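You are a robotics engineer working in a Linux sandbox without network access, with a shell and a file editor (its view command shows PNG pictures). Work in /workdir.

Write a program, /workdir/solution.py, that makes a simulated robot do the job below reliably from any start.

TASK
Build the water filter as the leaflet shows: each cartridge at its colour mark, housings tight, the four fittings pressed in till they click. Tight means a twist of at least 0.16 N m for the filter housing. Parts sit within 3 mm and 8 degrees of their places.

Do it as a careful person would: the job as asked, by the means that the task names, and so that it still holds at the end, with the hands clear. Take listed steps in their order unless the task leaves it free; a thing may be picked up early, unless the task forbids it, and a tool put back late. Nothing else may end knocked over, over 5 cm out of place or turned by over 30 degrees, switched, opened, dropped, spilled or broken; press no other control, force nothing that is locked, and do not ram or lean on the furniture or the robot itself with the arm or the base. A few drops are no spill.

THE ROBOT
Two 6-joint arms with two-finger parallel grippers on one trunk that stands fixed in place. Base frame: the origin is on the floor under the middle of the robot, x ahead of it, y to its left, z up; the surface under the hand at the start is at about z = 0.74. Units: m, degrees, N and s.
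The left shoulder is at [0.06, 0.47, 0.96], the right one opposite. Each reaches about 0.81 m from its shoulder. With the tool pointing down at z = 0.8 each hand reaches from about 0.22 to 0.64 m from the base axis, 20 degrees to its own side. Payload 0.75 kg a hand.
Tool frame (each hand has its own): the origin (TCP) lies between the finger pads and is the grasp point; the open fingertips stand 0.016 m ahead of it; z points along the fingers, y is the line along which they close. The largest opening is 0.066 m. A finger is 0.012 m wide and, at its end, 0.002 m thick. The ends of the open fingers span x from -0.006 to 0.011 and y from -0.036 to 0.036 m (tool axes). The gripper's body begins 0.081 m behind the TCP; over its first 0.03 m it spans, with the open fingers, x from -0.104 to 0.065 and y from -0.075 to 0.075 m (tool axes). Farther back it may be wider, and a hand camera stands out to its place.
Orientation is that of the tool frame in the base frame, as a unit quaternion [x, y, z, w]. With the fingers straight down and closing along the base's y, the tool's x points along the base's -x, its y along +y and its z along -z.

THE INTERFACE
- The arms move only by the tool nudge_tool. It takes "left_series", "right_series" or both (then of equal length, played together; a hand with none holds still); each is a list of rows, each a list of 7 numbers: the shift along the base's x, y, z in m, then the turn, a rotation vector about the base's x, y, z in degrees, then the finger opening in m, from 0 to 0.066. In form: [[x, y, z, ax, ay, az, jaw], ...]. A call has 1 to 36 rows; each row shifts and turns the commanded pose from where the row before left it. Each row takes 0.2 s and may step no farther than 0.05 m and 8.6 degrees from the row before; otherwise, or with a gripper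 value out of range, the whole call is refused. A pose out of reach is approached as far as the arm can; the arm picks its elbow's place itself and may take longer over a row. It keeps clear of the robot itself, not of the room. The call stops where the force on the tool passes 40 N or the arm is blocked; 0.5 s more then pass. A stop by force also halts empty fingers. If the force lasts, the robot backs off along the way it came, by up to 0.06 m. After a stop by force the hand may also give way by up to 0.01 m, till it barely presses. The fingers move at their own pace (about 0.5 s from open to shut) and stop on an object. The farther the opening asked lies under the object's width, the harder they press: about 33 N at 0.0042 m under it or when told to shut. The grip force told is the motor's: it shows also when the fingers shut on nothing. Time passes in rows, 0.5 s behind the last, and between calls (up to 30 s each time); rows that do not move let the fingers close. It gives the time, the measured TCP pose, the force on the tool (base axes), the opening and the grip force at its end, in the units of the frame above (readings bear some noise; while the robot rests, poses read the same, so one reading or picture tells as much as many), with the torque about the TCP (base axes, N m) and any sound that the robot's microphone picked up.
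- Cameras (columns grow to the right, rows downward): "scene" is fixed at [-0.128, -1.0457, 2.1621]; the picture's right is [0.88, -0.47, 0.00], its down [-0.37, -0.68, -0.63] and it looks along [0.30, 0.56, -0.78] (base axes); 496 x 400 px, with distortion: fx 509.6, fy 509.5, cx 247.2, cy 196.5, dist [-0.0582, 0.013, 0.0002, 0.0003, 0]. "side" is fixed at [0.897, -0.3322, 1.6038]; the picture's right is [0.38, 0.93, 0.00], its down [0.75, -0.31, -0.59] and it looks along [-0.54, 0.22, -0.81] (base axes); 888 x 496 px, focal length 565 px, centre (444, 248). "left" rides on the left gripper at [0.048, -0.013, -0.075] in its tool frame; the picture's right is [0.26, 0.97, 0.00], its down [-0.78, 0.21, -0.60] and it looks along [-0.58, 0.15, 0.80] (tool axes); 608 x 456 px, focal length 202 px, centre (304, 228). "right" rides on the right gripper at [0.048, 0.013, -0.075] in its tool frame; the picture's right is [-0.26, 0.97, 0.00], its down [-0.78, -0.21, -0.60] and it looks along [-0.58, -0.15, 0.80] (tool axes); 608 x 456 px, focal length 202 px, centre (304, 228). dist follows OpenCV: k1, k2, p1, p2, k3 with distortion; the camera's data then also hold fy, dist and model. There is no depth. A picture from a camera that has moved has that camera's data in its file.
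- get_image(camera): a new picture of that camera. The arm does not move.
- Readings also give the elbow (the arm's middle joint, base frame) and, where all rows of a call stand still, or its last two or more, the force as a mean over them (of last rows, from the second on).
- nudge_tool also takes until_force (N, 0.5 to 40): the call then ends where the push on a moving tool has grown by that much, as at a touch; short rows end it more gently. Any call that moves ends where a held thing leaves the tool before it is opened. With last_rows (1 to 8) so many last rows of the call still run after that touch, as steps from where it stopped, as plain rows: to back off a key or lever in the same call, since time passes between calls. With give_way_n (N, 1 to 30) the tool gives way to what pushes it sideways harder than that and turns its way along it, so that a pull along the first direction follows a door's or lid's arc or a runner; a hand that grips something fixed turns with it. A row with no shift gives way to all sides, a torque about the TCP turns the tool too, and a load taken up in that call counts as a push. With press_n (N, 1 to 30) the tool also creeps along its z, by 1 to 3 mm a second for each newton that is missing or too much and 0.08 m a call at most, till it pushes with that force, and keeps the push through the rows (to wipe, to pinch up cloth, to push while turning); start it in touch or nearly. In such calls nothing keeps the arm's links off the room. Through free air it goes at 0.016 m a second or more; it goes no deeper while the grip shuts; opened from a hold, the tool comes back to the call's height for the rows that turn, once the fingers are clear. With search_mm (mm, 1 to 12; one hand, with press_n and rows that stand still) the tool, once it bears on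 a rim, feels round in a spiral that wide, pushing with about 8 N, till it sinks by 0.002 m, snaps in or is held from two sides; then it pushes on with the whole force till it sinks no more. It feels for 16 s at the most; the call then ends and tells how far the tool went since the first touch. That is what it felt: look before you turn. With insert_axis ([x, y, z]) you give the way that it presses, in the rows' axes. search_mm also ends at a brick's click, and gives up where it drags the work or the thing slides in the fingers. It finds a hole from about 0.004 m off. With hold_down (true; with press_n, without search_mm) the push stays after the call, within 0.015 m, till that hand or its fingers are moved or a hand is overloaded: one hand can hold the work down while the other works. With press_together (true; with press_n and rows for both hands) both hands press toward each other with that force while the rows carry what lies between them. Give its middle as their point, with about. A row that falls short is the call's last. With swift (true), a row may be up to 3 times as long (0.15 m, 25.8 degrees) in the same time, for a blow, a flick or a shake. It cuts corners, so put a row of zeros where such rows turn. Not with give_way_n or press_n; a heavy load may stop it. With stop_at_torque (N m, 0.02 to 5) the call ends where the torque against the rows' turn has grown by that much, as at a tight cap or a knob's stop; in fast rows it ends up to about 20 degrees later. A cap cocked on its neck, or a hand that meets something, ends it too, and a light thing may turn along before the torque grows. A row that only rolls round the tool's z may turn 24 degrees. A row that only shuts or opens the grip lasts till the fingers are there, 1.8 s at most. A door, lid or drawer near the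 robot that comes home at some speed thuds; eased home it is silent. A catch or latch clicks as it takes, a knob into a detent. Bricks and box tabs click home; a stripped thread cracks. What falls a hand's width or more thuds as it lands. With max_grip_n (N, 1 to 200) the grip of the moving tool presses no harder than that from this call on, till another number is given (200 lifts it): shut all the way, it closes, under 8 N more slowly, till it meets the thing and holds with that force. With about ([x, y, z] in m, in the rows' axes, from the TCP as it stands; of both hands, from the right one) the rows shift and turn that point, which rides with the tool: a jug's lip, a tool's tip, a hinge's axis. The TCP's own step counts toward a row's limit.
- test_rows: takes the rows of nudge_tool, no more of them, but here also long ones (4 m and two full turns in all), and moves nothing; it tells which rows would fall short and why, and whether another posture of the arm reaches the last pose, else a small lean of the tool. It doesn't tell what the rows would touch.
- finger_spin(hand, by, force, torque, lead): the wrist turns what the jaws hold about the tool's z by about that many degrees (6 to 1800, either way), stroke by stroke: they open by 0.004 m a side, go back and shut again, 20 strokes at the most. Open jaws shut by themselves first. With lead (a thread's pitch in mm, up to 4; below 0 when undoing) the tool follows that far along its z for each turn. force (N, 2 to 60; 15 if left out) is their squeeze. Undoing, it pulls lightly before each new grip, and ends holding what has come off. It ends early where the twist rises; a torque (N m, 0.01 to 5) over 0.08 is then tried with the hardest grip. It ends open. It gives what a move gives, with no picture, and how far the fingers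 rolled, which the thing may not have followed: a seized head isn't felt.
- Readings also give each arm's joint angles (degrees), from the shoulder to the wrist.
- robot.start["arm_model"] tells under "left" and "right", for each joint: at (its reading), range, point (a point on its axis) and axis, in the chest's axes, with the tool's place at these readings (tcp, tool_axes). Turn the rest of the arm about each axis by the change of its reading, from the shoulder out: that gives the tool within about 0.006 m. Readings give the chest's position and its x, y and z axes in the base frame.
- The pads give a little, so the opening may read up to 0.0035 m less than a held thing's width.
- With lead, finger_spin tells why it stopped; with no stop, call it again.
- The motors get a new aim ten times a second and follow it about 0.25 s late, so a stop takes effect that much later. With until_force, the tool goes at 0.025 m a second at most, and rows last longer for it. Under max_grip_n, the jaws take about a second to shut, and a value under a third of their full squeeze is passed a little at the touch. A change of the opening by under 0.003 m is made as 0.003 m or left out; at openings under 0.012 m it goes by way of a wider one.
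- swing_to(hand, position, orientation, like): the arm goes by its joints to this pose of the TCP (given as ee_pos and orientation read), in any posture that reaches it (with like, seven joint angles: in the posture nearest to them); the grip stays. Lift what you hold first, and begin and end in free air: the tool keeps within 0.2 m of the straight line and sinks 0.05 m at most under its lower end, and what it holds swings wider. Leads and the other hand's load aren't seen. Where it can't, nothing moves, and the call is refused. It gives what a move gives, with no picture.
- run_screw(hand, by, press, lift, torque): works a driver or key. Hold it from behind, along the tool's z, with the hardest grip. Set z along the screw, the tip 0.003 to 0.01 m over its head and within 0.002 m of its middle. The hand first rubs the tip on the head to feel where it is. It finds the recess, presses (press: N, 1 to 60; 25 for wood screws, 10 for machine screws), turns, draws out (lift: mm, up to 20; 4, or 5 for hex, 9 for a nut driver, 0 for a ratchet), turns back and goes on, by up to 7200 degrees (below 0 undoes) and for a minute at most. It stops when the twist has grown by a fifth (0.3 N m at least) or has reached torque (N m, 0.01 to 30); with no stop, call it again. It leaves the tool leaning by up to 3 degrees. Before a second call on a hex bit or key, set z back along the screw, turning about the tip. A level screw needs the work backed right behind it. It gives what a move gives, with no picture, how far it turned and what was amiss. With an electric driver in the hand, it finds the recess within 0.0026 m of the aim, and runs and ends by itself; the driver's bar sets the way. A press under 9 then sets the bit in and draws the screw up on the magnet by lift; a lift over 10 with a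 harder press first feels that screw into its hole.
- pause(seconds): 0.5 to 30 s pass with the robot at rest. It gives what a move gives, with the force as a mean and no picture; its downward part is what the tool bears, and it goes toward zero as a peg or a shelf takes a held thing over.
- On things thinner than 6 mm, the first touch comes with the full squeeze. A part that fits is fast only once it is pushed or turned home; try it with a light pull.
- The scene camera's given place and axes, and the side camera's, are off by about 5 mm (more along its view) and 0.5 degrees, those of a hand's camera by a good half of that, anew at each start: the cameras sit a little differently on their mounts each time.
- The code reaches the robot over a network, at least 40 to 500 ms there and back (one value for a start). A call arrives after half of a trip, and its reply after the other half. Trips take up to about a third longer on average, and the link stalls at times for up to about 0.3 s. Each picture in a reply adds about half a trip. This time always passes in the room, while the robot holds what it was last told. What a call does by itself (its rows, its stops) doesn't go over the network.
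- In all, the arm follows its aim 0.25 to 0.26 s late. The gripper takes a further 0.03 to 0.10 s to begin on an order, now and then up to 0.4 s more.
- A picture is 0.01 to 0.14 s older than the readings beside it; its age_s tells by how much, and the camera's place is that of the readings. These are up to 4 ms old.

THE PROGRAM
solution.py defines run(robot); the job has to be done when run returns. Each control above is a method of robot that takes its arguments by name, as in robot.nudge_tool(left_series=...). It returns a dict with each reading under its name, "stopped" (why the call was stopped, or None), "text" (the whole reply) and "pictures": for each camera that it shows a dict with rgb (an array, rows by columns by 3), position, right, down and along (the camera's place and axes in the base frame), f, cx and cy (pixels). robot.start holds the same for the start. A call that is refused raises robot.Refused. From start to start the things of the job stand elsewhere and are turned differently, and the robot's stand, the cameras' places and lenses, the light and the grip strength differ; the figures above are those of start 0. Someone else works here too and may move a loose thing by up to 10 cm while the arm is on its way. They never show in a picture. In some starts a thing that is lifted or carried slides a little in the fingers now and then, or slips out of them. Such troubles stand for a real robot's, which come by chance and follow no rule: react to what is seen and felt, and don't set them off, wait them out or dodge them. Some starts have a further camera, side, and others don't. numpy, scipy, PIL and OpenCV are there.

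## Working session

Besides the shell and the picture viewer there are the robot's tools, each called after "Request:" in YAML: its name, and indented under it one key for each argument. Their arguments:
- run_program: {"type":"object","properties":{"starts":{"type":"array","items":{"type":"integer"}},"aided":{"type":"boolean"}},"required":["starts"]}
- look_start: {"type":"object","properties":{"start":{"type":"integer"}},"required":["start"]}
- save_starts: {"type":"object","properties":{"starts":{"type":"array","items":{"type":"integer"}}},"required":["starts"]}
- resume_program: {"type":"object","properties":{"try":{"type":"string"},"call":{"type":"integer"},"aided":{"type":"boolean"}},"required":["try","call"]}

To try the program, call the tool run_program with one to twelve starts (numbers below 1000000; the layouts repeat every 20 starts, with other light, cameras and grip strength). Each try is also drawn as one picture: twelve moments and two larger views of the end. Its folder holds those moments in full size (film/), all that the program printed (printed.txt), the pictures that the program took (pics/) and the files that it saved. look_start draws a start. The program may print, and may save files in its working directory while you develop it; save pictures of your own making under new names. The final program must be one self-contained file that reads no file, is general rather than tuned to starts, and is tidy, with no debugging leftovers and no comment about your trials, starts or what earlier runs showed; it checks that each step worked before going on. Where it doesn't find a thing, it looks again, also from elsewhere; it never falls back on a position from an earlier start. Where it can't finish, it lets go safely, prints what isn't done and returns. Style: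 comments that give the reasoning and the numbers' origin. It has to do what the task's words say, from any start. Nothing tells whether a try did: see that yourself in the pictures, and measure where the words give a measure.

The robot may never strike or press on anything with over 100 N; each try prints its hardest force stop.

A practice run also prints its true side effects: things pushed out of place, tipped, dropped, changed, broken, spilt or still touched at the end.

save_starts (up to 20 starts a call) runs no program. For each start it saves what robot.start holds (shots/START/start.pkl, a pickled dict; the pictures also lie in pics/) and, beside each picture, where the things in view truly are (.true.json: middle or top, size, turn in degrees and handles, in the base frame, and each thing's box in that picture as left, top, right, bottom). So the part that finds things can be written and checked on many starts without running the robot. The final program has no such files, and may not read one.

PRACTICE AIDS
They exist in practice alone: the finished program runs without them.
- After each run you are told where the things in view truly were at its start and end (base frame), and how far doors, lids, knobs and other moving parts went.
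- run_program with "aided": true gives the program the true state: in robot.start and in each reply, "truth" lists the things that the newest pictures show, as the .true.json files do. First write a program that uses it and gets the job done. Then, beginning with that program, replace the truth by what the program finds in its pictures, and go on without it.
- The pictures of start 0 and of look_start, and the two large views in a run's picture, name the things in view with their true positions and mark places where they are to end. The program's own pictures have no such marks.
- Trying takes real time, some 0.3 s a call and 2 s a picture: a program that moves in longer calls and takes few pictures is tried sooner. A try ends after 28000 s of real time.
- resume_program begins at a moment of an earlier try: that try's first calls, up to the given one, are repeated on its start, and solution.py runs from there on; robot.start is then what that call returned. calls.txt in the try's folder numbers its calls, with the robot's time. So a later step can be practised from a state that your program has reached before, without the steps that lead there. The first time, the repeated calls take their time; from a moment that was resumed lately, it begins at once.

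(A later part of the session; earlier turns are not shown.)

```bash
cd /workdir && cat src/a_base.py src/b_view.py
```

```text
from functools import cached_property
from itertools import chain, product

import cv2
import numpy as np
from scipy.linalg import block_diag
from scipy.ndimage import gaussian_filter1d
from scipy.sparse.csgraph import dijkstra
from scipy.spatial import ConvexHull
from scipy.spatial.transform import Rotation

# ------------------------------------------------------------------ geometry
# Lengths are in mm, angles in radians, poses are 4 x 4 matrices (or stacks of them).
DEG = np.pi / 180
X, Y, Z = np.eye(3)


def dot(a, b):
    return np.einsum('...i,...i', a, b)


def norm(v):
    return np.sqrt(dot(v, v))


def unit(v):
    return v / np.maximum(norm(v), 1e-12)[..., None]


def wrap(angle):
    return (angle + np.pi) % (2 * np.pi) - np.pi


def shift(p):
    p = np.asarray(p, float)
    pose = np.tile(np.eye(4), p.shape[:-1] + (1, 1))
    pose[..., :3, 3] = p
    return pose


def turn(axis, angle=1.0):
    """Rotation by the vector axis * angle."""
    v = np.asarray(angle, float)[..., None] * np.asarray(axis, float)
    pose = shift(np.zeros_like(v))
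    pose[..., :3, :3] = Rotation.from_rotvec(v.reshape(-1, 3)).as_matrix().reshape(v.shape + (3,))
    return pose


def invert(pose):
    out = pose.copy()
    out[..., :3, :3] = np.swapaxes(pose[..., :3, :3], -1, -2)
    out[..., :3, 3] = -np.einsum('...ji,...j->...i', pose[..., :3, :3], pose[..., :3, 3])
    return out


def place(pose):
    return pose[..., :3, 3]


def spin(pose, vectors):
    return vectors @ np.swapaxes(pose[..., :3, :3], -1, -2)


def carry(pose, points):
    return spin(pose, points) + (place(pose)[..., None, :] if np.ndim(points) > 1 else place(pose))


def difference(to, start):
    """Shift and rotation vector, in the outer axes, that take one pose to another."""
    rotation = to[..., :3, :3] @ np.swapaxes(start[..., :3, :3], -1, -2)
    return np.concatenate([place(to) - place(start), Rotation.from_matrix(rotation).as_rotvec()], -1)


def moved(pose, step):
    """The inverse of difference."""
    step = np.asarray(step, float)
    return shift(place(pose) + step[..., :3]) @ turn(step[..., 3:]) @ shift(-place(pose)) @ pose


def about(point, axis, angle):
    return shift(point) @ turn(axis, angle) @ shift(-np.asarray(point, float))


def between(a, b, count):
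    """Poses along the straight way from a (left out) to b."""
    return moved(a, np.linspace(0, 1, count + 1)[1:, None] * difference(b, a))


def axes(x, y, z, origin=(0, 0, 0)):
    pose = shift(origin)
    u, _, v = np.linalg.svd(np.array([x, y, z], float).T)
    pose[:3, :3] = u @ v
    return pose


# ---------------------------------------------------------------- kinematics
# From robot.start["arm_model"]: waist, shoulder, elbow, then a roll-pitch-roll wrist.
UPPER_ARM, FOREARM, HAND = np.array([59.6, 0, 300]), 300.0, 199.75
# Joint ranges that are used: short of the stops, of a straight elbow (11 degrees) and of a straight wrist.
LOW = np.array([-150, -95, 24, -160, 10, -168]) * DEG
HIGH = np.array([150, 66, 165, 160, 120, 168]) * DEG
# About how far the hand moves per radian of each joint.
LEVERS = np.array([600, 600, 450, 170, 220, 100])


def links(q):
    """Elbow, wrist and tool poses in the shoulder's frame."""
    q = np.moveaxis(np.asarray(q, float), -1, 0)
    elbow = turn(Z, q[0]) @ turn(Y, q[1]) @ shift(UPPER_ARM) @ turn(Y, q[2])
    wrist = elbow @ shift(FOREARM * Z) @ turn(Z, q[3]) @ turn(Y, q[4])
    return elbow, wrist, wrist @ turn(Z, q[5]) @ shift(HAND * Z)


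def forward(q):
    return links(q)[2]


def inverse(tool):
    """Joints for a tool pose in the shoulder's frame (elbow up, wrist pitch positive); NaN out of reach."""
    wrist = place(tool) - HAND * tool[..., :3, 2]
    reach, upper, crank = norm(wrist), norm(UPPER_ARM), np.arctan2(UPPER_ARM[0], UPPER_ARM[2])
    far = reach > upper + FOREARM
    q0 = np.arctan2(wrist[..., 1], wrist[..., 0])
    q1 = (np.arctan2(norm(wrist[..., :2]), wrist[..., 2]) - crank
          - np.arccos(np.clip((upper ** 2 + reach ** 2 - FOREARM ** 2) / (2 * upper * reach), -1, 1)))
    q2 = np.arccos(np.clip((reach ** 2 - upper ** 2 - FOREARM ** 2) / (2 * upper * FOREARM), -1, 1)) + crank
    m = turn(Y, -q1 - q2) @ turn(Z, -q0) @ tool
    q = np.stack([q0, q1, q2, np.arctan2(m[..., 1, 2], m[..., 0, 2]), np.arccos(np.clip(m[..., 2, 2], -1, 1)),
                  np.arctan2(m[..., 2, 1], -m[..., 2, 0])], -1)
    return np.where(far[..., None], np.nan, q)


def jacobian(q):
    """The tool's shift and turn (rows) per radian of each joint (columns)."""
    return difference(forward(q + 1e-6 * np.eye(6)), forward(q)).T / 1e-6


def slack(q):
    """How far the joints are inside their ranges; below zero outside."""
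    return np.nan_to_num(np.minimum(q - LOW, HIGH - q).min(-1), nan=-1.0)
# -------------------------------------------------------------------- vision
# Along a ray from a surface, the distances at which it is tested for running into something.
RAY = np.array([1.5, 3, 5, 8, 12, 17, 23, 31, 41, 54, 70, 90, 115])


class View:
    """A picture and the pose of its camera (x right, y down, z along the view)."""

    def __init__(self, picture, pose):
        self.pose = pose
        self.image = picture['rgb'].astype(np.float32) / 255
        self.size = np.array(self.image.shape[1::-1])
        self.focal = np.array([picture['f'], picture.get('fy', picture['f'])])
        self.centre = np.array([picture['cx'], picture['cy']]) - 0.5      # pixel indices count from their middles
        self.dist = np.array(picture.get('dist', np.zeros(5)), float)
        self.fingers = np.zeros((0, 3)), np.zeros(0)                    # balls that stand in the view
        self.tints = self.backdrop = None

    @property
    def eye(self):
        return place(self.pose)

    def move(self, pose):
        """Gives the camera another pose; the fingers go with it."""
        self.fingers = carry(pose @ invert(self.pose), self.fingers[0]), self.fingers[1]
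        self.pose = pose

    def project(self, points):
        x, y, z = np.tensordot(self.pose[:3, :3].T, points - self.eye, (1, -1))
        scale = 1 / np.maximum(z, 1e-3)
        if self.dist.any():
            r2 = np.minimum((x * x + y * y) * scale ** 2, 2)
            scale = scale * (1 + r2 * (self.dist[0] + r2 * self.dist[1]))
        return np.stack([x * scale * self.focal[0] + self.centre[0], y * scale * self.focal[1] + self.centre[1]], -1)

    def rays(self, pixels):
        bent = flat = (pixels - self.centre) / self.focal
        for _ in range(3):
            r2 = np.minimum(dot(flat, flat), 2)[..., None]
            flat = bent / (1 + r2 * (self.dist[0] + r2 * self.dist[1]))
        return unit(np.concatenate([flat, np.ones_like(flat[..., :1])], -1) @ self.pose[:3, :3].T)

    def at_height(self, pixels, z):
        rays = self.rays(pixels)
        return self.eye + rays * ((z - self.eye[2]) / np.minimum(rays[..., 2], -1e-3))[..., None]

    def shows(self, points, border=3):
        pixels = self.project(points)
        return ((pixels > border) & (pixels < self.size - 1 - border)).all(-1)

    def sees(self, points, world=None, without=()):
        """Which points are in the picture and not behind the fingers or another thing."""
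        centres, radii = self.fingers
        reach, rays = norm(points - self.eye), unit(points - self.eye)
        depth = np.minimum(rays @ (centres - self.eye).T, reach[..., None])
        passing = dot(centres - self.eye, centres - self.eye) - depth * (2 * rays @ (centres - self.eye).T - depth)
        seen = self.shows(points) & (passing > (radii + 2) ** 2).all(-1)
        if world:
            steps = np.minimum(RAY[2:], reach[seen, None])[..., None]
            seen[seen] = world.distance(points[seen, None] - rays[seen, None] * steps, 0, without, 0.1).min(1) > -1
        return seen

    def across(self, points, along, outward):
        """Pixels of edge points, their outward normals, and how far they move along these per mm."""
        pixels = self.project(points)
        slope = np.stack([(self.project(points + 0.1 * axis) - pixels) / 0.1 for axis in (X, Y, Z)], -1)
        tangent = unit(np.einsum('nij,nj->ni', slope, along))
        normal = tangent[:, ::-1] * [-1, 1]
        gain = np.einsum('ni,nij->nj', normal, slope)
        sign = np.where(dot(gain, outward) < 0, -1, 1)[:, None]
        return pixels, normal * sign, gain * sign


def camera_pose(picture):
    return axes(picture['right'], picture['down'], picture['along'], np.array(picture['position']) * 1000)


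def sample(image, pixels):
    flat = np.clip(pixels, -10, 5000).astype(np.float32).reshape(-1, pixels.shape[-2], 2)
    values = cv2.remap(image, flat, None, cv2.INTER_LINEAR, borderMode=cv2.BORDER_REPLICATE)
    return values.reshape(pixels.shape[:-1] + image.shape[2:])


def profiles(image, pixels, normal, span):
    """Values along each normal, in half pixels, averaged over three pixels along the edge."""
    steps = np.arange(-span, span + 0.25, 0.5)
    line = pixels[:, None] + steps[:, None] * normal[:, None]
    side = normal[:, None, ::-1] * [-1, 1]
    return steps, sum(sample(image, line + k * side) for k in (-1, 0, 1)) / 3


def peaks(steps, strength, gate=1.0):
    """Places and weights (0 to 1) of each row's four best maxima. A strength of 1 is a clear edge; a gate weighs them."""
    middle = strength[:, 1:-1]
    value = np.where((middle > strength[:, :-2]) & (middle >= strength[:, 2:]), np.maximum(middle, 0), 0)
    weight = np.clip(value - 0.3, 0, 1) * (gate + 0 * strength)[:, 1:-1]
    row, best = np.arange(len(value))[:, None], np.argsort(-weight ** 2 * value, axis=1)[:, :4]
    a, b, c = (strength[row, best + k] for k in range(3))
    where = steps[best + 1] + 0.5 * np.clip(0.5 * (a - c) / np.minimum(a - 2 * b + c, -1e-9), -1, 1)
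    value = value[row, best]
    return where, weight[row, best] * np.sqrt(np.minimum(value / np.maximum(value[:, :1], 1e-9), 1))


def align(found, weight, jacobian, mean, spread, widths, tries=0):
    """The step x for which jacobian @ x best meets one of the edges found for each point.

    The prior is N(mean, spread). Matches are soft and narrow down through widths (pixels); with tries, the
    best of so many random draws from the prior are followed too. Gives score, x, information and matches.
    """
    firm, starts = np.linalg.inv(spread), [np.zeros_like(mean)]
    if tries:
        draws = mean + np.random.default_rng(0).standard_normal((tries, len(mean))) @ np.linalg.cholesky(spread).T
        some = slice(None, None, 1 + len(found) // 150)
        miss = (draws @ jacobian[some].T)[:, :, None] - found[some]
        starts += list(draws[np.argsort(-(weight[some] * np.exp(-0.5 * (miss / widths[0]) ** 2)).max(2).sum(1))[:6]])
    results = []
    for x in starts:
        for width in np.repeat(widths, 2):
            match = weight * np.exp(-0.5 * ((found - (jacobian @ x)[:, None]) / width) ** 2)
            share = match / (match.sum(1, keepdims=True) + 0.15) / width ** 2
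            information = (jacobian.T * share.sum(1)) @ jacobian
            x = np.linalg.solve(information + firm, jacobian.T @ dot(share, found) + firm @ mean)
        results.append((match.max(1).sum() - 0.5 * (x - mean) @ firm @ (x - mean), x, information, match.max(1)))
    return max(results, key=lambda result: result[0])


def circle(centre, radius, count):
    """Points, tangents and outward directions of a level circle."""
    angle = (np.arange(count) + 0.5) / count * 2 * np.pi
    out = np.stack([np.cos(angle), np.sin(angle), 0 * angle], -1)
    return np.array(centre) + radius * out, np.cross(Z, out), out


def outline(low, high, radius, z, spacing):
    """The same for a level rectangle with round corners."""
    middle, half = (np.array(low) + high) / 2, (np.array(high) - low) / 2 - radius
    corners = np.c_[middle + half * [[1, 1], [-1, 1], [-1, -1], [1, -1]], [z] * 4]
    points, outs = [], []
    for k, (a, b) in enumerate(zip(corners, np.roll(corners, -1, 0))):
        arc, side = int(radius * 1.6 / spacing), int(norm(b - a) / spacing)
        angle = np.r_[k + (np.arange(arc) + 0.5) / max(arc, 1), [k + 1] * side] * np.pi / 2
        outs.append(np.stack([np.cos(angle), np.sin(angle), 0 * angle], -1))
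        points.append(a + np.r_[[0] * arc, (np.arange(side) + 0.5) / side][:, None] * (b - a) + radius * outs[-1])
    return np.vstack(points), np.cross(Z, np.vstack(outs)), np.vstack(outs)


# ----------------------------------------------------------- the fixed things
# The work frame has the board's axes and its origin on the board under the middle seal. The figures were
# measured by bundle adjustment of hand-camera pictures. The manifold stands loose: its figures are in its own
# frame, which is the work frame till it slips.
TABLE = -11.0
BOARD = (-38.9, -416.1), (248.5, 415.2)
MANIFOLD, DECK = ((109.0, -165.2), (236.2, 164.3)), 31.4
PIVOT = np.array([172.6, 0, 0])                                        # the manifold's middle
NECKS = [np.array([189.2, 27.75 + k * 88.0, 0]) for k in (1, 0, -1)]
NECK_TOP = 53.3
SOCKETS = {'elbow': (129.2, 71.8), 'meter': (129.2, -16.3), 'spout': (203.4, -132.5), 'wheel': (141.1, -132.4)}
LEAFLET = 423.0, 302.0, 28.7 * DEG                                     # width, height, and how far it leans back
SEALS = [np.array([0, k * 88.0, 0]) for k in (1, 0, -1)]


def landmarks():
    """Edges of the fixed things: points, tangents, outward directions, and the colour step across each.

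    Facing is 1 for an edge that shows only on the camera's side, -1 only on the far side, 0 for any. The last
    column tells the manifold's edges from the board's.
    """
    grey = np.ones(3) / 3
    edges = [(outline(*BOARD, 0, 0, 12), np.array([1, -0.5, -0.3]) / 0.04, 0),
             (outline(*MANIFOLD, 24.5, DECK, 5.5), np.array([-0.3, 0, -0.7]) / 0.05, 0)]
    for neck in NECKS:
        edges += [(circle(neck + NECK_TOP * Z, 19.8, 20), grey / 0.03, 0),
                  (circle(neck + 56.3 * Z, 5.8, 8), -grey / 0.03, 0),
                  (circle(neck + DECK * Z, 23.0, 16), grey / 0.03, 1)]
    for name, top, radius, hole in (('elbow', 47.6, 9.1, 4.1), ('meter', 47.6, 9.1, 4.1), ('spout', 47.0, 10.5, 5.6)):
        edges += [(circle((*SOCKETS[name], top), hole, 10), grey / 0.03, 0),
                  (circle((*SOCKETS[name], top), radius, 14), grey / 0.03, -1),
                  (circle((*SOCKETS[name], DECK), radius, 14), grey / 0.03, 1)]
    columns = [(*edge, np.tile(step, (len(edge[0]), 1)), np.full(len(edge[0]), facing), np.full(len(edge[0]), k > 0))
               for k, (edge, step, facing) in enumerate(edges)]
    return [np.concatenate(column) for column in zip(*columns)]


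LANDMARKS = landmarks()


def register(view, world, spread, stages):
    """Moves the view's camera, and the manifold, till the landmarks fit. Gives the information and the share that fit."""
    step, facing, loose = LANDMARKS[3:]
    prior, slip, spread = view.pose, world.slip, block_diag(spread, world.slip_spread)
    for span, widths, tries in stages:
        points, along, outward = (np.where(loose[:, None], move(world.manifold, column), column)
                                  for move, column in zip((carry, spin, spin), LANDMARKS))
        use = view.sees(points, world) & ((facing == 0) | (facing * dot(unit(view.eye - points), outward) > 0.05))
        if use.sum() < 20:
            return np.zeros((9, 9)), 0.0
        pixels, normal, gain = view.across(points[use], along[use], outward[use])
        steps, colours = profiles(view.image, pixels, normal, span)
        found, weight = peaks(steps, 2 * gaussian_filter1d(dot(colours, step[use, None]), 1.5, axis=1, order=1))
        lever = np.cross(points[use] - carry(world.manifold, PIVOT), gain)
        jacobian = np.c_[-gain, -np.cross(points[use] - view.eye, gain), loose[use, None] * np.c_[gain[:, :2], lever[:, 2]]]
        mean = np.r_[difference(prior, view.pose), slip - world.slip]
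        _, x, information, matched = align(found, weight, jacobian, mean, spread, widths, tries)
        view.move(moved(view.pose, x[:6]))
        world.slide(world.slip + x[6:])
    # Neighbouring edge points share their errors, so they count for half.
    return information / 2, matched.mean()
```

```bash
cd /workdir && cat src/c_shapes.py src/d_parts.py
```

```text
# -------------------------------------------------------------------- shapes
# A tint is (log red/green, log blue/green, log brightness) in a picture that is balanced so that the board reads
# GREEN. Means and spreads are from sample pictures under varied light. Chrome mirrors whatever is round it.
GREEN = np.array([0.39, 0.50, 0.36])
TINTS = {'board': ((-0.23, -0.31, -0.95), (0.035, 0.045, 0.35)), 'wood': ((0.19, -0.33, -0.5), (0.05, 0.07, 0.35)),
         'white': ((0.02, -0.08, -0.35), (0.035, 0.07, 0.33)), 'black': ((-0.01, -0.11, -1.75), (0.06, 0.08, 0.45)),
         'orange': ((0.51, -0.84, -0.95), (0.10, 0.16, 0.38)), 'blue': ((-0.42, 0.45, -0.85), (0.13, 0.13, 0.40)),
         'collar': ((-0.16, 0.06, -0.6), (0.06, 0.065, 0.35)), 'clear': ((-0.06, -0.11, -0.6), (0.09, 0.08, 0.27)),
         'brass': ((0.15, -0.8, -1.1), (0.2, 0.22, 0.5)), 'chrome': ((-0.08, -0.22, -0.8), (0.17, 0.14, 0.5)),
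         'dial': ((0.0, -0.08, -0.2), (0.09, 0.09, 0.22))}
COLOURS = list(TINTS)
TELLING = np.array([{'chrome': 0.35, 'clear': 0.6}.get(colour, 1) for colour in COLOURS])
MEANS, SPREADS = np.array(list(TINTS.values()), np.float32).transpose(1, 0, 2)
DIRECTIONS = unit(np.array([p for p in np.ndindex(5, 5, 5) if {0, 4} & set(p)]) - 2.0)
SPOTS = 40


class Piece:
    """A body of revolution with a convex profile: (radius, height) pairs, counter-clockwise."""

    def __init__(self, colour, profile, pose=np.eye(4), sector=(0, 360)):
        self.colour, self.pose, self.sector = COLOURS.index(colour), pose, np.array(sector) * DEG
        self.corners = np.array(profile, float)
        self.sides = np.roll(self.corners, -1, 0) - self.corners
        self.normals = unit(self.sides[:, ::-1] * [1, -1])
        self.real = 2 * self.corners[:, 0] + self.sides[:, 0] > 0            # not the axis itself
        self.paint = np.ptp(self.corners[:, 1]) < 0.5
        self.hull = place(pose) + np.vstack([self.revolve(corner, np.arange(12) * np.pi / 6) for corner in self.corners])

    def distance(self, points):
        local = (points - place(self.pose)) @ self.pose[:3, :3]
        radius = np.hypot(local[..., 0], local[..., 1])
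        distance = np.full(radius.shape, -np.inf)
        for normal, corner in zip(self.normals[self.real], self.corners[self.real]):
            np.maximum(distance, normal[0] * radius + (normal[1] * local[..., 2] - normal @ corner), out=distance)
        return distance

    def revolve(self, pair, angles):
        """A vector given in the profile's plane, at these angles round the axis."""
        return spin(self.pose, np.stack([pair[0] * np.cos(angles), pair[0] * np.sin(angles), pair[1] + 0 * angles], -1))

    def edges(self):
        """What can become an outline: points, tangents, and the normals of the two faces that meet there."""
        for k, (corner, side, normal) in enumerate(zip(self.corners, self.sides, self.normals)):
            angles = np.linspace(*self.sector, int(np.ptp(self.sector) * np.sqrt(corner[0]) * 1.5), endpoint=False)
            if not self.paint or normal[1] > 0.5 or self.normals[k - 1, 1] > 0.5:
                yield (self.revolve(corner, angles), self.revolve((1, 0), angles + np.pi / 2),
                       self.revolve(self.normals[k - 1], angles), self.revolve(normal, angles))
            count = int(abs(side[1]) / 3 * self.real[k])
            angles = np.arange(48) * np.pi / 24
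            for share in (np.arange(count) + 0.5) / max(count, 1):
                yield (self.revolve(corner + share * side, angles), self.revolve(unit(side), angles),
                       self.revolve(normal, angles - np.pi / 48), self.revolve(normal, angles + np.pi / 48))

    def skin(self, spacing):
        """Points on the surface, with their normals scaled by the area that each stands for."""
        for corner, side, normal in zip(self.corners[self.real], self.sides[self.real], self.normals[self.real]):
            rings = int(norm(side) / spacing) + 1
            for k in range(rings):
                point = corner + (k + 0.5) / rings * side
                count = int(np.ptp(self.sector) * point[0] / spacing) + 3
                angles = self.sector[0] + (np.arange(count) + 0.25 + k % 2 / 2) / count * np.ptp(self.sector)
                area = np.ptp(self.sector) * point[0] / count * norm(side) / rings
                yield self.revolve(point, angles), self.revolve(normal, angles) * area


def disc(colour, radius, bottom, top, chamfers=(0, 0), bore=0, **more):
    low, high = chamfers
    profile = [(bore, bottom), (radius - low, bottom), (radius, bottom + low), (radius, top - high),
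               (radius - high, top), (bore, top)]
    return Piece(colour, list(dict.fromkeys(profile)), **more)


def bend(colour, radius, points):
    """A tube through points (x, z) of the x-z plane."""
    return [disc(colour, radius, -0.5, np.hypot(x1 - x0, z1 - z0) + 0.5,
                 pose=shift((x0, 0, z0)) @ turn(Y, np.arctan2(x1 - x0, z1 - z0)))
            for (x0, z0), (x1, z1) in zip(points, points[1:])]


class Shape:
    """A rigid thing made of pieces. A part's z is its axis, and its origin is the end that goes in first."""

    def __init__(self, pieces, spacing=5.0):
        self.pieces = pieces
        self.solid = [piece for piece in pieces if not piece.paint]
        self.opaque = [piece for piece in self.solid if COLOURS[piece.colour] != 'clear']

        def gather(samples):
            rows = [(row[0] + place(piece.pose), *row[1:], np.full(len(row[0]), piece.colour),
                     np.full(len(row[0]), piece.paint)) for piece in pieces for row in samples(piece)]
            return [np.concatenate(column) for column in zip(*rows)]

        self.edges = gather(Piece.edges)
        points, _, first, second = self.edges[:4]
        self.rims = ((np.maximum(np.abs(first[:, 2]), np.abs(second[:, 2])) > 0.99) & (norm(points[:, :2]) > 7)
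                     & (self.distance(points + unit(first + second)) > 0.3))
        self.feet = self.edges[0][ConvexHull(self.edges[0]).vertices]
        low, high = self.edges[0].min(0), self.edges[0].max(0)
        self.middle, self.height = (low + high) / 2, high[2]
        self.radius = norm(self.edges[0] - self.middle).max()
        points, normals, colours, paint = gather(lambda piece: piece.skin(spacing))
        bare = self.distance(points + unit(normals)) > 0.5
        for piece in pieces:
            if piece.paint and np.ptp(piece.sector) > 6:
                bare &= paint | (piece.distance(points) > 0.5)
        self.skin, self.colours, normals = points[bare], colours[bare], normals[bare]
        # The area that each skin point shows towards each direction.
        rays = self.skin[:, None] + DIRECTIONS[:, None, None] * RAY[:, None]
        self.shown = np.maximum(DIRECTIONS @ normals.T, 0) * (self.distance(rays, self.opaque).min(-1) > 0)

    def distance(self, points, pieces=None):
        """A lower bound of the distance from the surface; below zero inside."""
        return np.min([piece.distance(points) for piece in pieces or self.solid], axis=0)

    def outline(self, eye, creases=False):
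        """Points, tangents, outward directions and inner colours of the outline as seen from the eye.

        A crease, where two faces in view meet at the rim of an end face, has the colour -1.
        """
        points, along, first, second, colours, paint = self.edges
        sight = unit(eye - points)
        a, b = dot(first, sight), dot(second, sight)
        crease = creases & ~paint & self.rims & (np.minimum(a, b) > 0.15)
        use = np.where(paint, sight[:, 2] > 0.2, a * b < 0) | crease
        hidden = self.distance(points[use, None] + sight[use, None] * RAY[:, None], self.opaque).min(1) < -0.15
        backed = self.distance(points[use] - sight[use] * 1.5) < -0.15
        use[use] = ~hidden & ((paint | crease)[use] | ~backed)
        outward = first + second
        outward[paint, 2] = 0
        return points[use], along[use], outward[use], np.where(crease, -1, colours)[use]

    @cached_property
    def probes(self):
        """For each direction, spots spread evenly over what is seen from there and a halo round it, with colours."""
        points, colours = [], []
        for direction, shown in zip(DIRECTIONS, self.shown):
            inner = np.searchsorted(np.cumsum(shown), (np.arange(SPOTS) + 0.5) / SPOTS * shown.sum())
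            edge, _, outward, colour = self.outline(self.middle + 500 * direction)
            halo = edge + 3.5 * unit(outward - (outward @ direction)[:, None] * direction)
            free = np.nonzero(self.distance(halo[:, None] + np.arange(-90, 90, 3)[:, None] * direction).min(1) > 1)[0]
            outer = free[np.linspace(0, len(free) - 1, SPOTS // 2).astype(int)]
            points.append(np.r_[self.skin[inner], halo[outer]])
            colours.append(np.r_[self.colours[inner], colour[outer]])
        return np.array(points), np.array(colours)
# ----------------------------------------------------------------- the parts
OPEN = 66.0
# The hand as balls (x, y, z, radius) in the tool frame, from its outline in the other hand's pictures. A
# finger's y counts from its inner face. The bulky balls include some 5 mm to spare.
FINGER = np.array([(x, y, z, r) for z, y, r, xs in (
    (15, 1, 1, (-0.5, 4, 8.5)), (9, 2.3, 2.3, (-2.5, 3, 8)), (1, 4, 4, (-3, 2, 7)), (-9, 6.5, 6, (-5, 1, 7)),
    (-22, 10, 9, (-7, 6)), (-40, 14.5, 12.5, (-11, 10)), (-62, 18, 15, (-16, 10))) for x in xs])
PALM = np.array([(x, y, -97, 27) for x in (-10, 3) for y in (-58, -30, 0, 30, 58)]
                + [(-50, 0, -108, 36), (-80, 0, -108, 34), (0, 0, -140, 42), (0, 0, -195, 44)])
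PAD = np.array([3.0, 0, 0])                                            # the pads' centre line passes here
TURNS = turn(Z, np.arange(24) * 15 * DEG)
SIDEWAYS, UPSIDE_DOWN = turn(Y, np.pi / 2), turn(Y, np.pi)


def hand_balls(tools, jaw, side=0):
    """Centres and radii of the balls for tool poses and jaw openings. The camera sits off to one side."""
    balls = np.vstack([FINGER, FINGER * [1, -1, 1, 1], PALM, (46, -13 * side, -83, 25)])
    opening = np.r_[[0.5] * len(FINGER), [-0.5] * len(FINGER), [0] * (len(PALM) + 1)]
    centres = balls[:, :3] + np.multiply.outer(jaw, opening[:, None] * Y)
    return carry(tools, centres), balls[:, 3]


class Kind:
    """A kind of part: its shape, the poses it can rest in, and a table of the ways to take it.

    Grasps are tool poses in the part's frame; those that differ only by the part's symmetry share a row.
    """

    def __init__(self, name, shape, rests, symmetry=TURNS, holders=()):
        self.name, self.shape, self.rests, self.symmetry, self.holders = name, shape, rests, symmetry, holders
        self.rows = []
        # Points that tell two poses apart: the ends of the axis, and one beside it unless the part is round.
        self.round = norm(shape.middle[:2]) < 1
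        self.marks = np.array([0 * Z, shape.height * Z, shape.middle * [2.5, 2.5, 1]])

    def add(self, rows):
        """Rows are (grasp, width, opening, way back till the fingers are clear, cost)."""
        self.rows += rows
        grasps, self.width, self.jaw, self.back, self.cost = map(np.array, zip(*self.rows))
        self.grasps = self.symmetry @ grasps[:, None]
        return self

    def handle(self, width, frame, half, heights, depths, turns=TURNS[:1], weight=0.0, cost=0.0):
        """Adds grasps across a stretch of a frame's z: at these heights, so far towards the fingertips, at any lean.

        A short line of contact costs more, and so does a heavy part's lever: either lets it pivot in the pads.
        """
        stretch = carry(frame, np.linspace(-half, half, 41)[:, None] * Z)
        rows = []
        for height, depth, lean, azimuth in product(heights, depths, range(0, 360, 15), turns):
            grasp = frame @ shift(height * Z) @ azimuth @ turn(Y, lean * DEG) @ shift(-PAD - depth * Z)
            x, _, z = carry(invert(grasp), stretch).T
            touch = (z < 15.5) & (z > -14) & (x < 10) & (x > np.maximum(-2 - (15 - z) / 3, -7))
            length = touch.mean() * 2 * half
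            if length > min(7, half):
                lever = norm(stretch[touch].mean(0) - self.shape.middle)
                back = np.clip(22 - carry(invert(grasp), self.shape.skin)[:, 2].min(), 35, 75)
                rows.append((grasp, width, min(width + 14, OPEN), back,
                             cost + (10 / length) ** 2 + weight * (lever / 20) ** 2 + (depth / 13) ** 6))
        grasps, _, jaw, back, _ = map(np.array, zip(*rows))
        fits = np.ones(len(rows), bool)
        for share, opening, room in ((0, width, -0.7), (0, jaw, 2), (0.25, jaw, 2), (0.5, jaw, 2), (0.75, jaw, 2)):
            centres, radii = hand_balls(grasps @ shift(-share * back[:, None] * Z), opening)
            fits &= (self.shape.distance(centres) - radii).min(1) > room
        return self.add([row for row, good in zip(rows, fits) if good])


def wall_grasp(lean, side, dip=4.5):
    """A seal is pinched by the top of its wall, so that its lower half can go over a neck."""
    grasp = turn(Y, np.pi - lean * DEG)
    pad = carry(grasp, np.array([(x, 0, z) for z in range(6, 17) for x in np.linspace(-1.5 - (16 - z) / 3, 9.5, 12)]))
    lowest = pad[:, 2].min()
    return shift((-pad[pad[:, 2] < lowest + dip, 0].mean(), 26 * side, 8 - dip - lowest)) @ grasp, 4, 12, 35, 0


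# Sizes are from the outlines in close pictures. A rest comes with the cost of leaving the part so, or None.
PLUG_HOLDERS = [(0, 190, 10.4), (0, 255.5, 10.4), (0, 321, 10.4)]
FITTING_HOLDERS = [(10, -195.5, 16), (45, -290, 16)]
SPOUT_HOLDER = (190, -305, 16)
UPRIGHT, PORT = TURNS[0], shift(31 * Z) @ SIDEWAYS

SEAL = Kind('seal', Shape([disc('black', 28, 0, 8, bore=24)]), [(UPRIGHT, 0)])
SEAL.add([wall_grasp(lean, side) for lean in range(-60, 61, 15) for side in (1, -1)])

CARTRIDGES = [Kind(colour + ' cartridge', Shape([disc(colour, 19, 0, 84, (1.5, 1.5), 6.2)], 8),
                   [(UPRIGHT, 0), (SIDEWAYS, None)], np.concatenate([TURNS, shift(84 * Z) @ UPSIDE_DOWN @ TURNS])
                   ).handle(38, shift(42 * Z), 40, (0, 12, 24), (0,), weight=0.6) for colour in ('white', 'black', 'orange')]

PLUG = Kind('plug', Shape([disc('blue', 5.8, 0, 13, (1.2, 0)), disc('blue', 13, 12, 24, (0, 1.5))], 4),
            [(UPRIGHT, 4), (UPSIDE_DOWN, 0), (SIDEWAYS, 3), (turn(Y, 56 * DEG), None)], holders=PLUG_HOLDERS)
PLUG.handle(26, shift(17.3 * Z), 5.3, (0,), (3, 9)).handle(26, shift(17.3 * Z), 5.3, (-2,), (12.5,))
PLUG.handle(11.6, shift(6.5 * Z), 5.5, (-2,), (12,), cost=1)

HOUSING = Kind('housing', Shape([disc('collar', 28, 0, 16, bore=26), disc('clear', 26, 16, 98, (0, 4))], 8),
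               [(UPRIGHT, 0), (UPSIDE_DOWN, None), (turn(Y, 91.3 * DEG), 8)])
HOUSING.handle(52, shift(55 * Z), 39, (-19, -7, 5, 17, 27), (0,), weight=0.6)

ELBOW = Kind('elbow', Shape([disc('white', 3.8, 0, 17, (1, 0)), disc('white', 8, 16, 41, (0, 2.3)),
                             disc('white', 8, 0, 22, (0, 1.3), pose=PORT), disc('blue', 6, 21, 25, pose=PORT)], 3.5),
             [(SIDEWAYS @ TURNS[6], 0), (SIDEWAYS @ TURNS[18], 0), (UPRIGHT, None)], TURNS[:1], FITTING_HOLDERS)
ELBOW.handle(16, shift(27.5 * Z), 11.5, (2,), (3, 11), TURNS[::12])
ELBOW.handle(33, shift((8.5, 0, 31)), 6, (0,), (3, 10, 12.5), TURNS[6::12])
ELBOW.handle(16, PORT @ shift(15 * Z), 7, (2,), (11,), TURNS[5:8], cost=2).handle(7.6, shift(8 * Z), 7, (-1,), (11,), TURNS, cost=2)

METER = Kind('meter', Shape([disc('brass', 3.8, 0, 17, (1.2, 0)), disc('chrome', 6, 16, 22), disc('chrome', 15, 21, 34),
                             disc('chrome', 16, 33.5, 36, (0, 1)), disc('dial', 14.2, 36, 36.1)], 3.5),
             [(UPRIGHT, 10), (UPSIDE_DOWN, 0), (turn(Y, 86 * DEG), 4)], TURNS[:1], FITTING_HOLDERS)
METER.handle(32, shift(28.5 * Z), 7.5, (0,), (3, 10), TURNS).handle(7.6, shift(8 * Z), 7, (-1,), (10,), TURNS[::2], cost=2)

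WHEEL = Kind('handwheel', Shape([disc('black', 15, 0, 20, (0, 3.3)), disc('blue', 6, 20, 20.1)], 4),
             [(UPRIGHT, 0), (UPSIDE_DOWN, 0), (SIDEWAYS, 4)])
WHEEL.handle(30, shift(8.5 * Z), 8.5, (3,), (7, 11))

ARCH = [(0, 38), (0, 112), (2.2, 123), (8.4, 132), (17.6, 138.3), (31.5, 141), (45.4, 138.3), (54.6, 132), (60.8, 123), (63, 106)]
SPOUT = Kind('spout', Shape([disc('chrome', 5.3, 0, 17, (1, 0)), disc('chrome', 9, 16, 42, (0, 4))] + bend('chrome', 5, ARCH), 6),
             [(UPRIGHT, None), (SIDEWAYS @ TURNS[6], None), (SIDEWAYS @ TURNS[18], None)], TURNS[:1], [SPOUT_HOLDER])
SPOUT.handle(18, shift(27 * Z), 11, (3,), (3,), TURNS).handle(10, shift(80 * Z), 38, (-18, 5), (3,), TURNS, weight=0.2)


class Thing:
    def __init__(self, shape, pose):
        self.shape, self.pose = shape, pose

    @property
    def middle(self):
        return carry(self.pose, self.shape.middle)


class Part(Thing):
    def __init__(self, kind, pose):
        super().__init__(kind.shape, pose)
        self.kind, self.fitted = kind, False


def fixtures():
    """What stands on the manifold, and what on the board."""
    def standing(at, *pieces):
        return Thing(Shape(pieces, 20), shift((*at[:2], 0)))
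    return ([standing(at, disc('white', 23, DECK, NECK_TOP, bore=19.8), disc('white', 5.8, DECK, 58)) for at in NECKS]
            + [standing(SOCKETS[name], disc('white', radius, DECK, 47.5))
               for name, radius in (('elbow', 9.1), ('meter', 9.1), ('spout', 10.5))]
            + [standing(SOCKETS['wheel'], disc('white', 12, DECK, 40), disc('brass', 4, 39, 53))],
            [standing(at, disc('board', 26, 0, 10)) for at in SEALS]
            + [standing(at, disc('board', 12.5 if at in PLUG_HOLDERS else 11, 0, at[2], bore=6))
               for at in PLUG_HOLDERS + FITTING_HOLDERS + [SPOUT_HOLDER]])


def slab(points, corners, radius, top):
    """A lower bound of the distance from a block with round corners."""
    low, high = np.array(corners)
    x, y = (np.abs(points[..., k] - (low[k] + high[k]) / 2) - (high[k] - low[k]) / 2 + radius for k in (0, 1))
    side = np.hypot(np.maximum(x, 0), np.maximum(y, 0)) + np.minimum(np.maximum(x, y), 0) - radius
    return np.maximum(side, points[..., 2] - top)


class World:
    """Everything that a hand or a part can run into, in the work frame."""

    def __init__(self, stand):
        self.stand, self.parts, self.rng = stand, [], np.random.default_rng(0)
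        self.riders, self.stands = fixtures()
        self.fixtures = self.riders + self.stands
        self.manifold, self.slip, self.slip_spread = np.eye(4), np.zeros(3), np.zeros((3, 3))
        self.jolt(0.1)
        self.leaflet = shift((330, -12, TABLE)) @ turn(Y, LEAFLET[2])      # its lower edge's middle, till it is seen

    def slide(self, slip):
        """Gives the manifold, with all that is fitted to it, another shift (x, y) and turn."""
        pose = shift((*slip[:2], 0)) @ about(PIVOT, Z, slip[2])
        for thing in self.riders + [part for part in self.parts if part.fitted]:
            thing.pose = pose @ invert(self.manifold) @ thing.pose
        self.manifold, self.slip = pose, slip

    def jolt(self, by):
        """The manifold may have slipped by about so much."""
        self.slip_spread = self.slip_spread + np.diag([by, by, by / 120]) ** 2

    def block(self, points, top=DECK):
        return slab(carry(invert(self.manifold), points), MANIFOLD, 24.5, top)

    def floor(self, points):
        """The height of what lies under points: table, board, a seal's pedestal or the manifold."""
        pedestal = np.min([norm((points - at)[..., :2]) for at in SEALS], axis=0) < 26
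        return np.select([self.block(points, np.inf) < 0, pedestal, slab(points, BOARD, 0, np.inf) < 0], [DECK, 10, 0], TABLE)

    def ground(self, points):
        """Table, board, manifold, the robot's bench, the leaflet that leans back behind the manifold, the wall."""
        x, y, z = np.moveaxis(points, -1, 0)
        bench = np.maximum(x - self.stand[0, 3] - 195, z - self.stand[2, 3] - 835)
        behind, across, up = np.moveaxis(carry(invert(self.leaflet), points), -1, 0)
        leaflet = np.max([-behind, np.abs(across) - LEAFLET[0] / 2, up - LEAFLET[1]], axis=0) - 1
        return np.min([z - TABLE, slab(points, BOARD, 0, 0), self.block(points), bench, leaflet, 700 - y], axis=0)

    def distance(self, points, radii=0.0, without=(), limit=20.0, ground=0.0):
        """How far balls are from everything, up to the limit. The ground counts as so much farther off."""
        radii = np.broadcast_to(radii, points.shape[:-1]).ravel()
        flat = points.reshape(-1, 3)
        gap = np.minimum(self.ground(flat) - radii + ground, limit)
        low = np.nonzero(flat[:, 2] - radii < 200 + limit)[0]
        x, y = flat[low, 0], flat[low, 1]
        reach = radii[low] + limit
        for thing in self.fixtures + self.parts:
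            if thing not in without:
                middle = thing.middle
                near = low[(x - middle[0]) ** 2 + (y - middle[1]) ** 2 < (reach + thing.shape.radius) ** 2]
                near = near[flat[near, 2] - radii[near] < middle[2] + thing.shape.radius + limit]
                if len(near):
                    gap[near] = np.minimum(gap[near], thing.shape.distance(carry(invert(thing.pose), flat[near])) - radii[near])
        return gap.reshape(points.shape[:-1])
```

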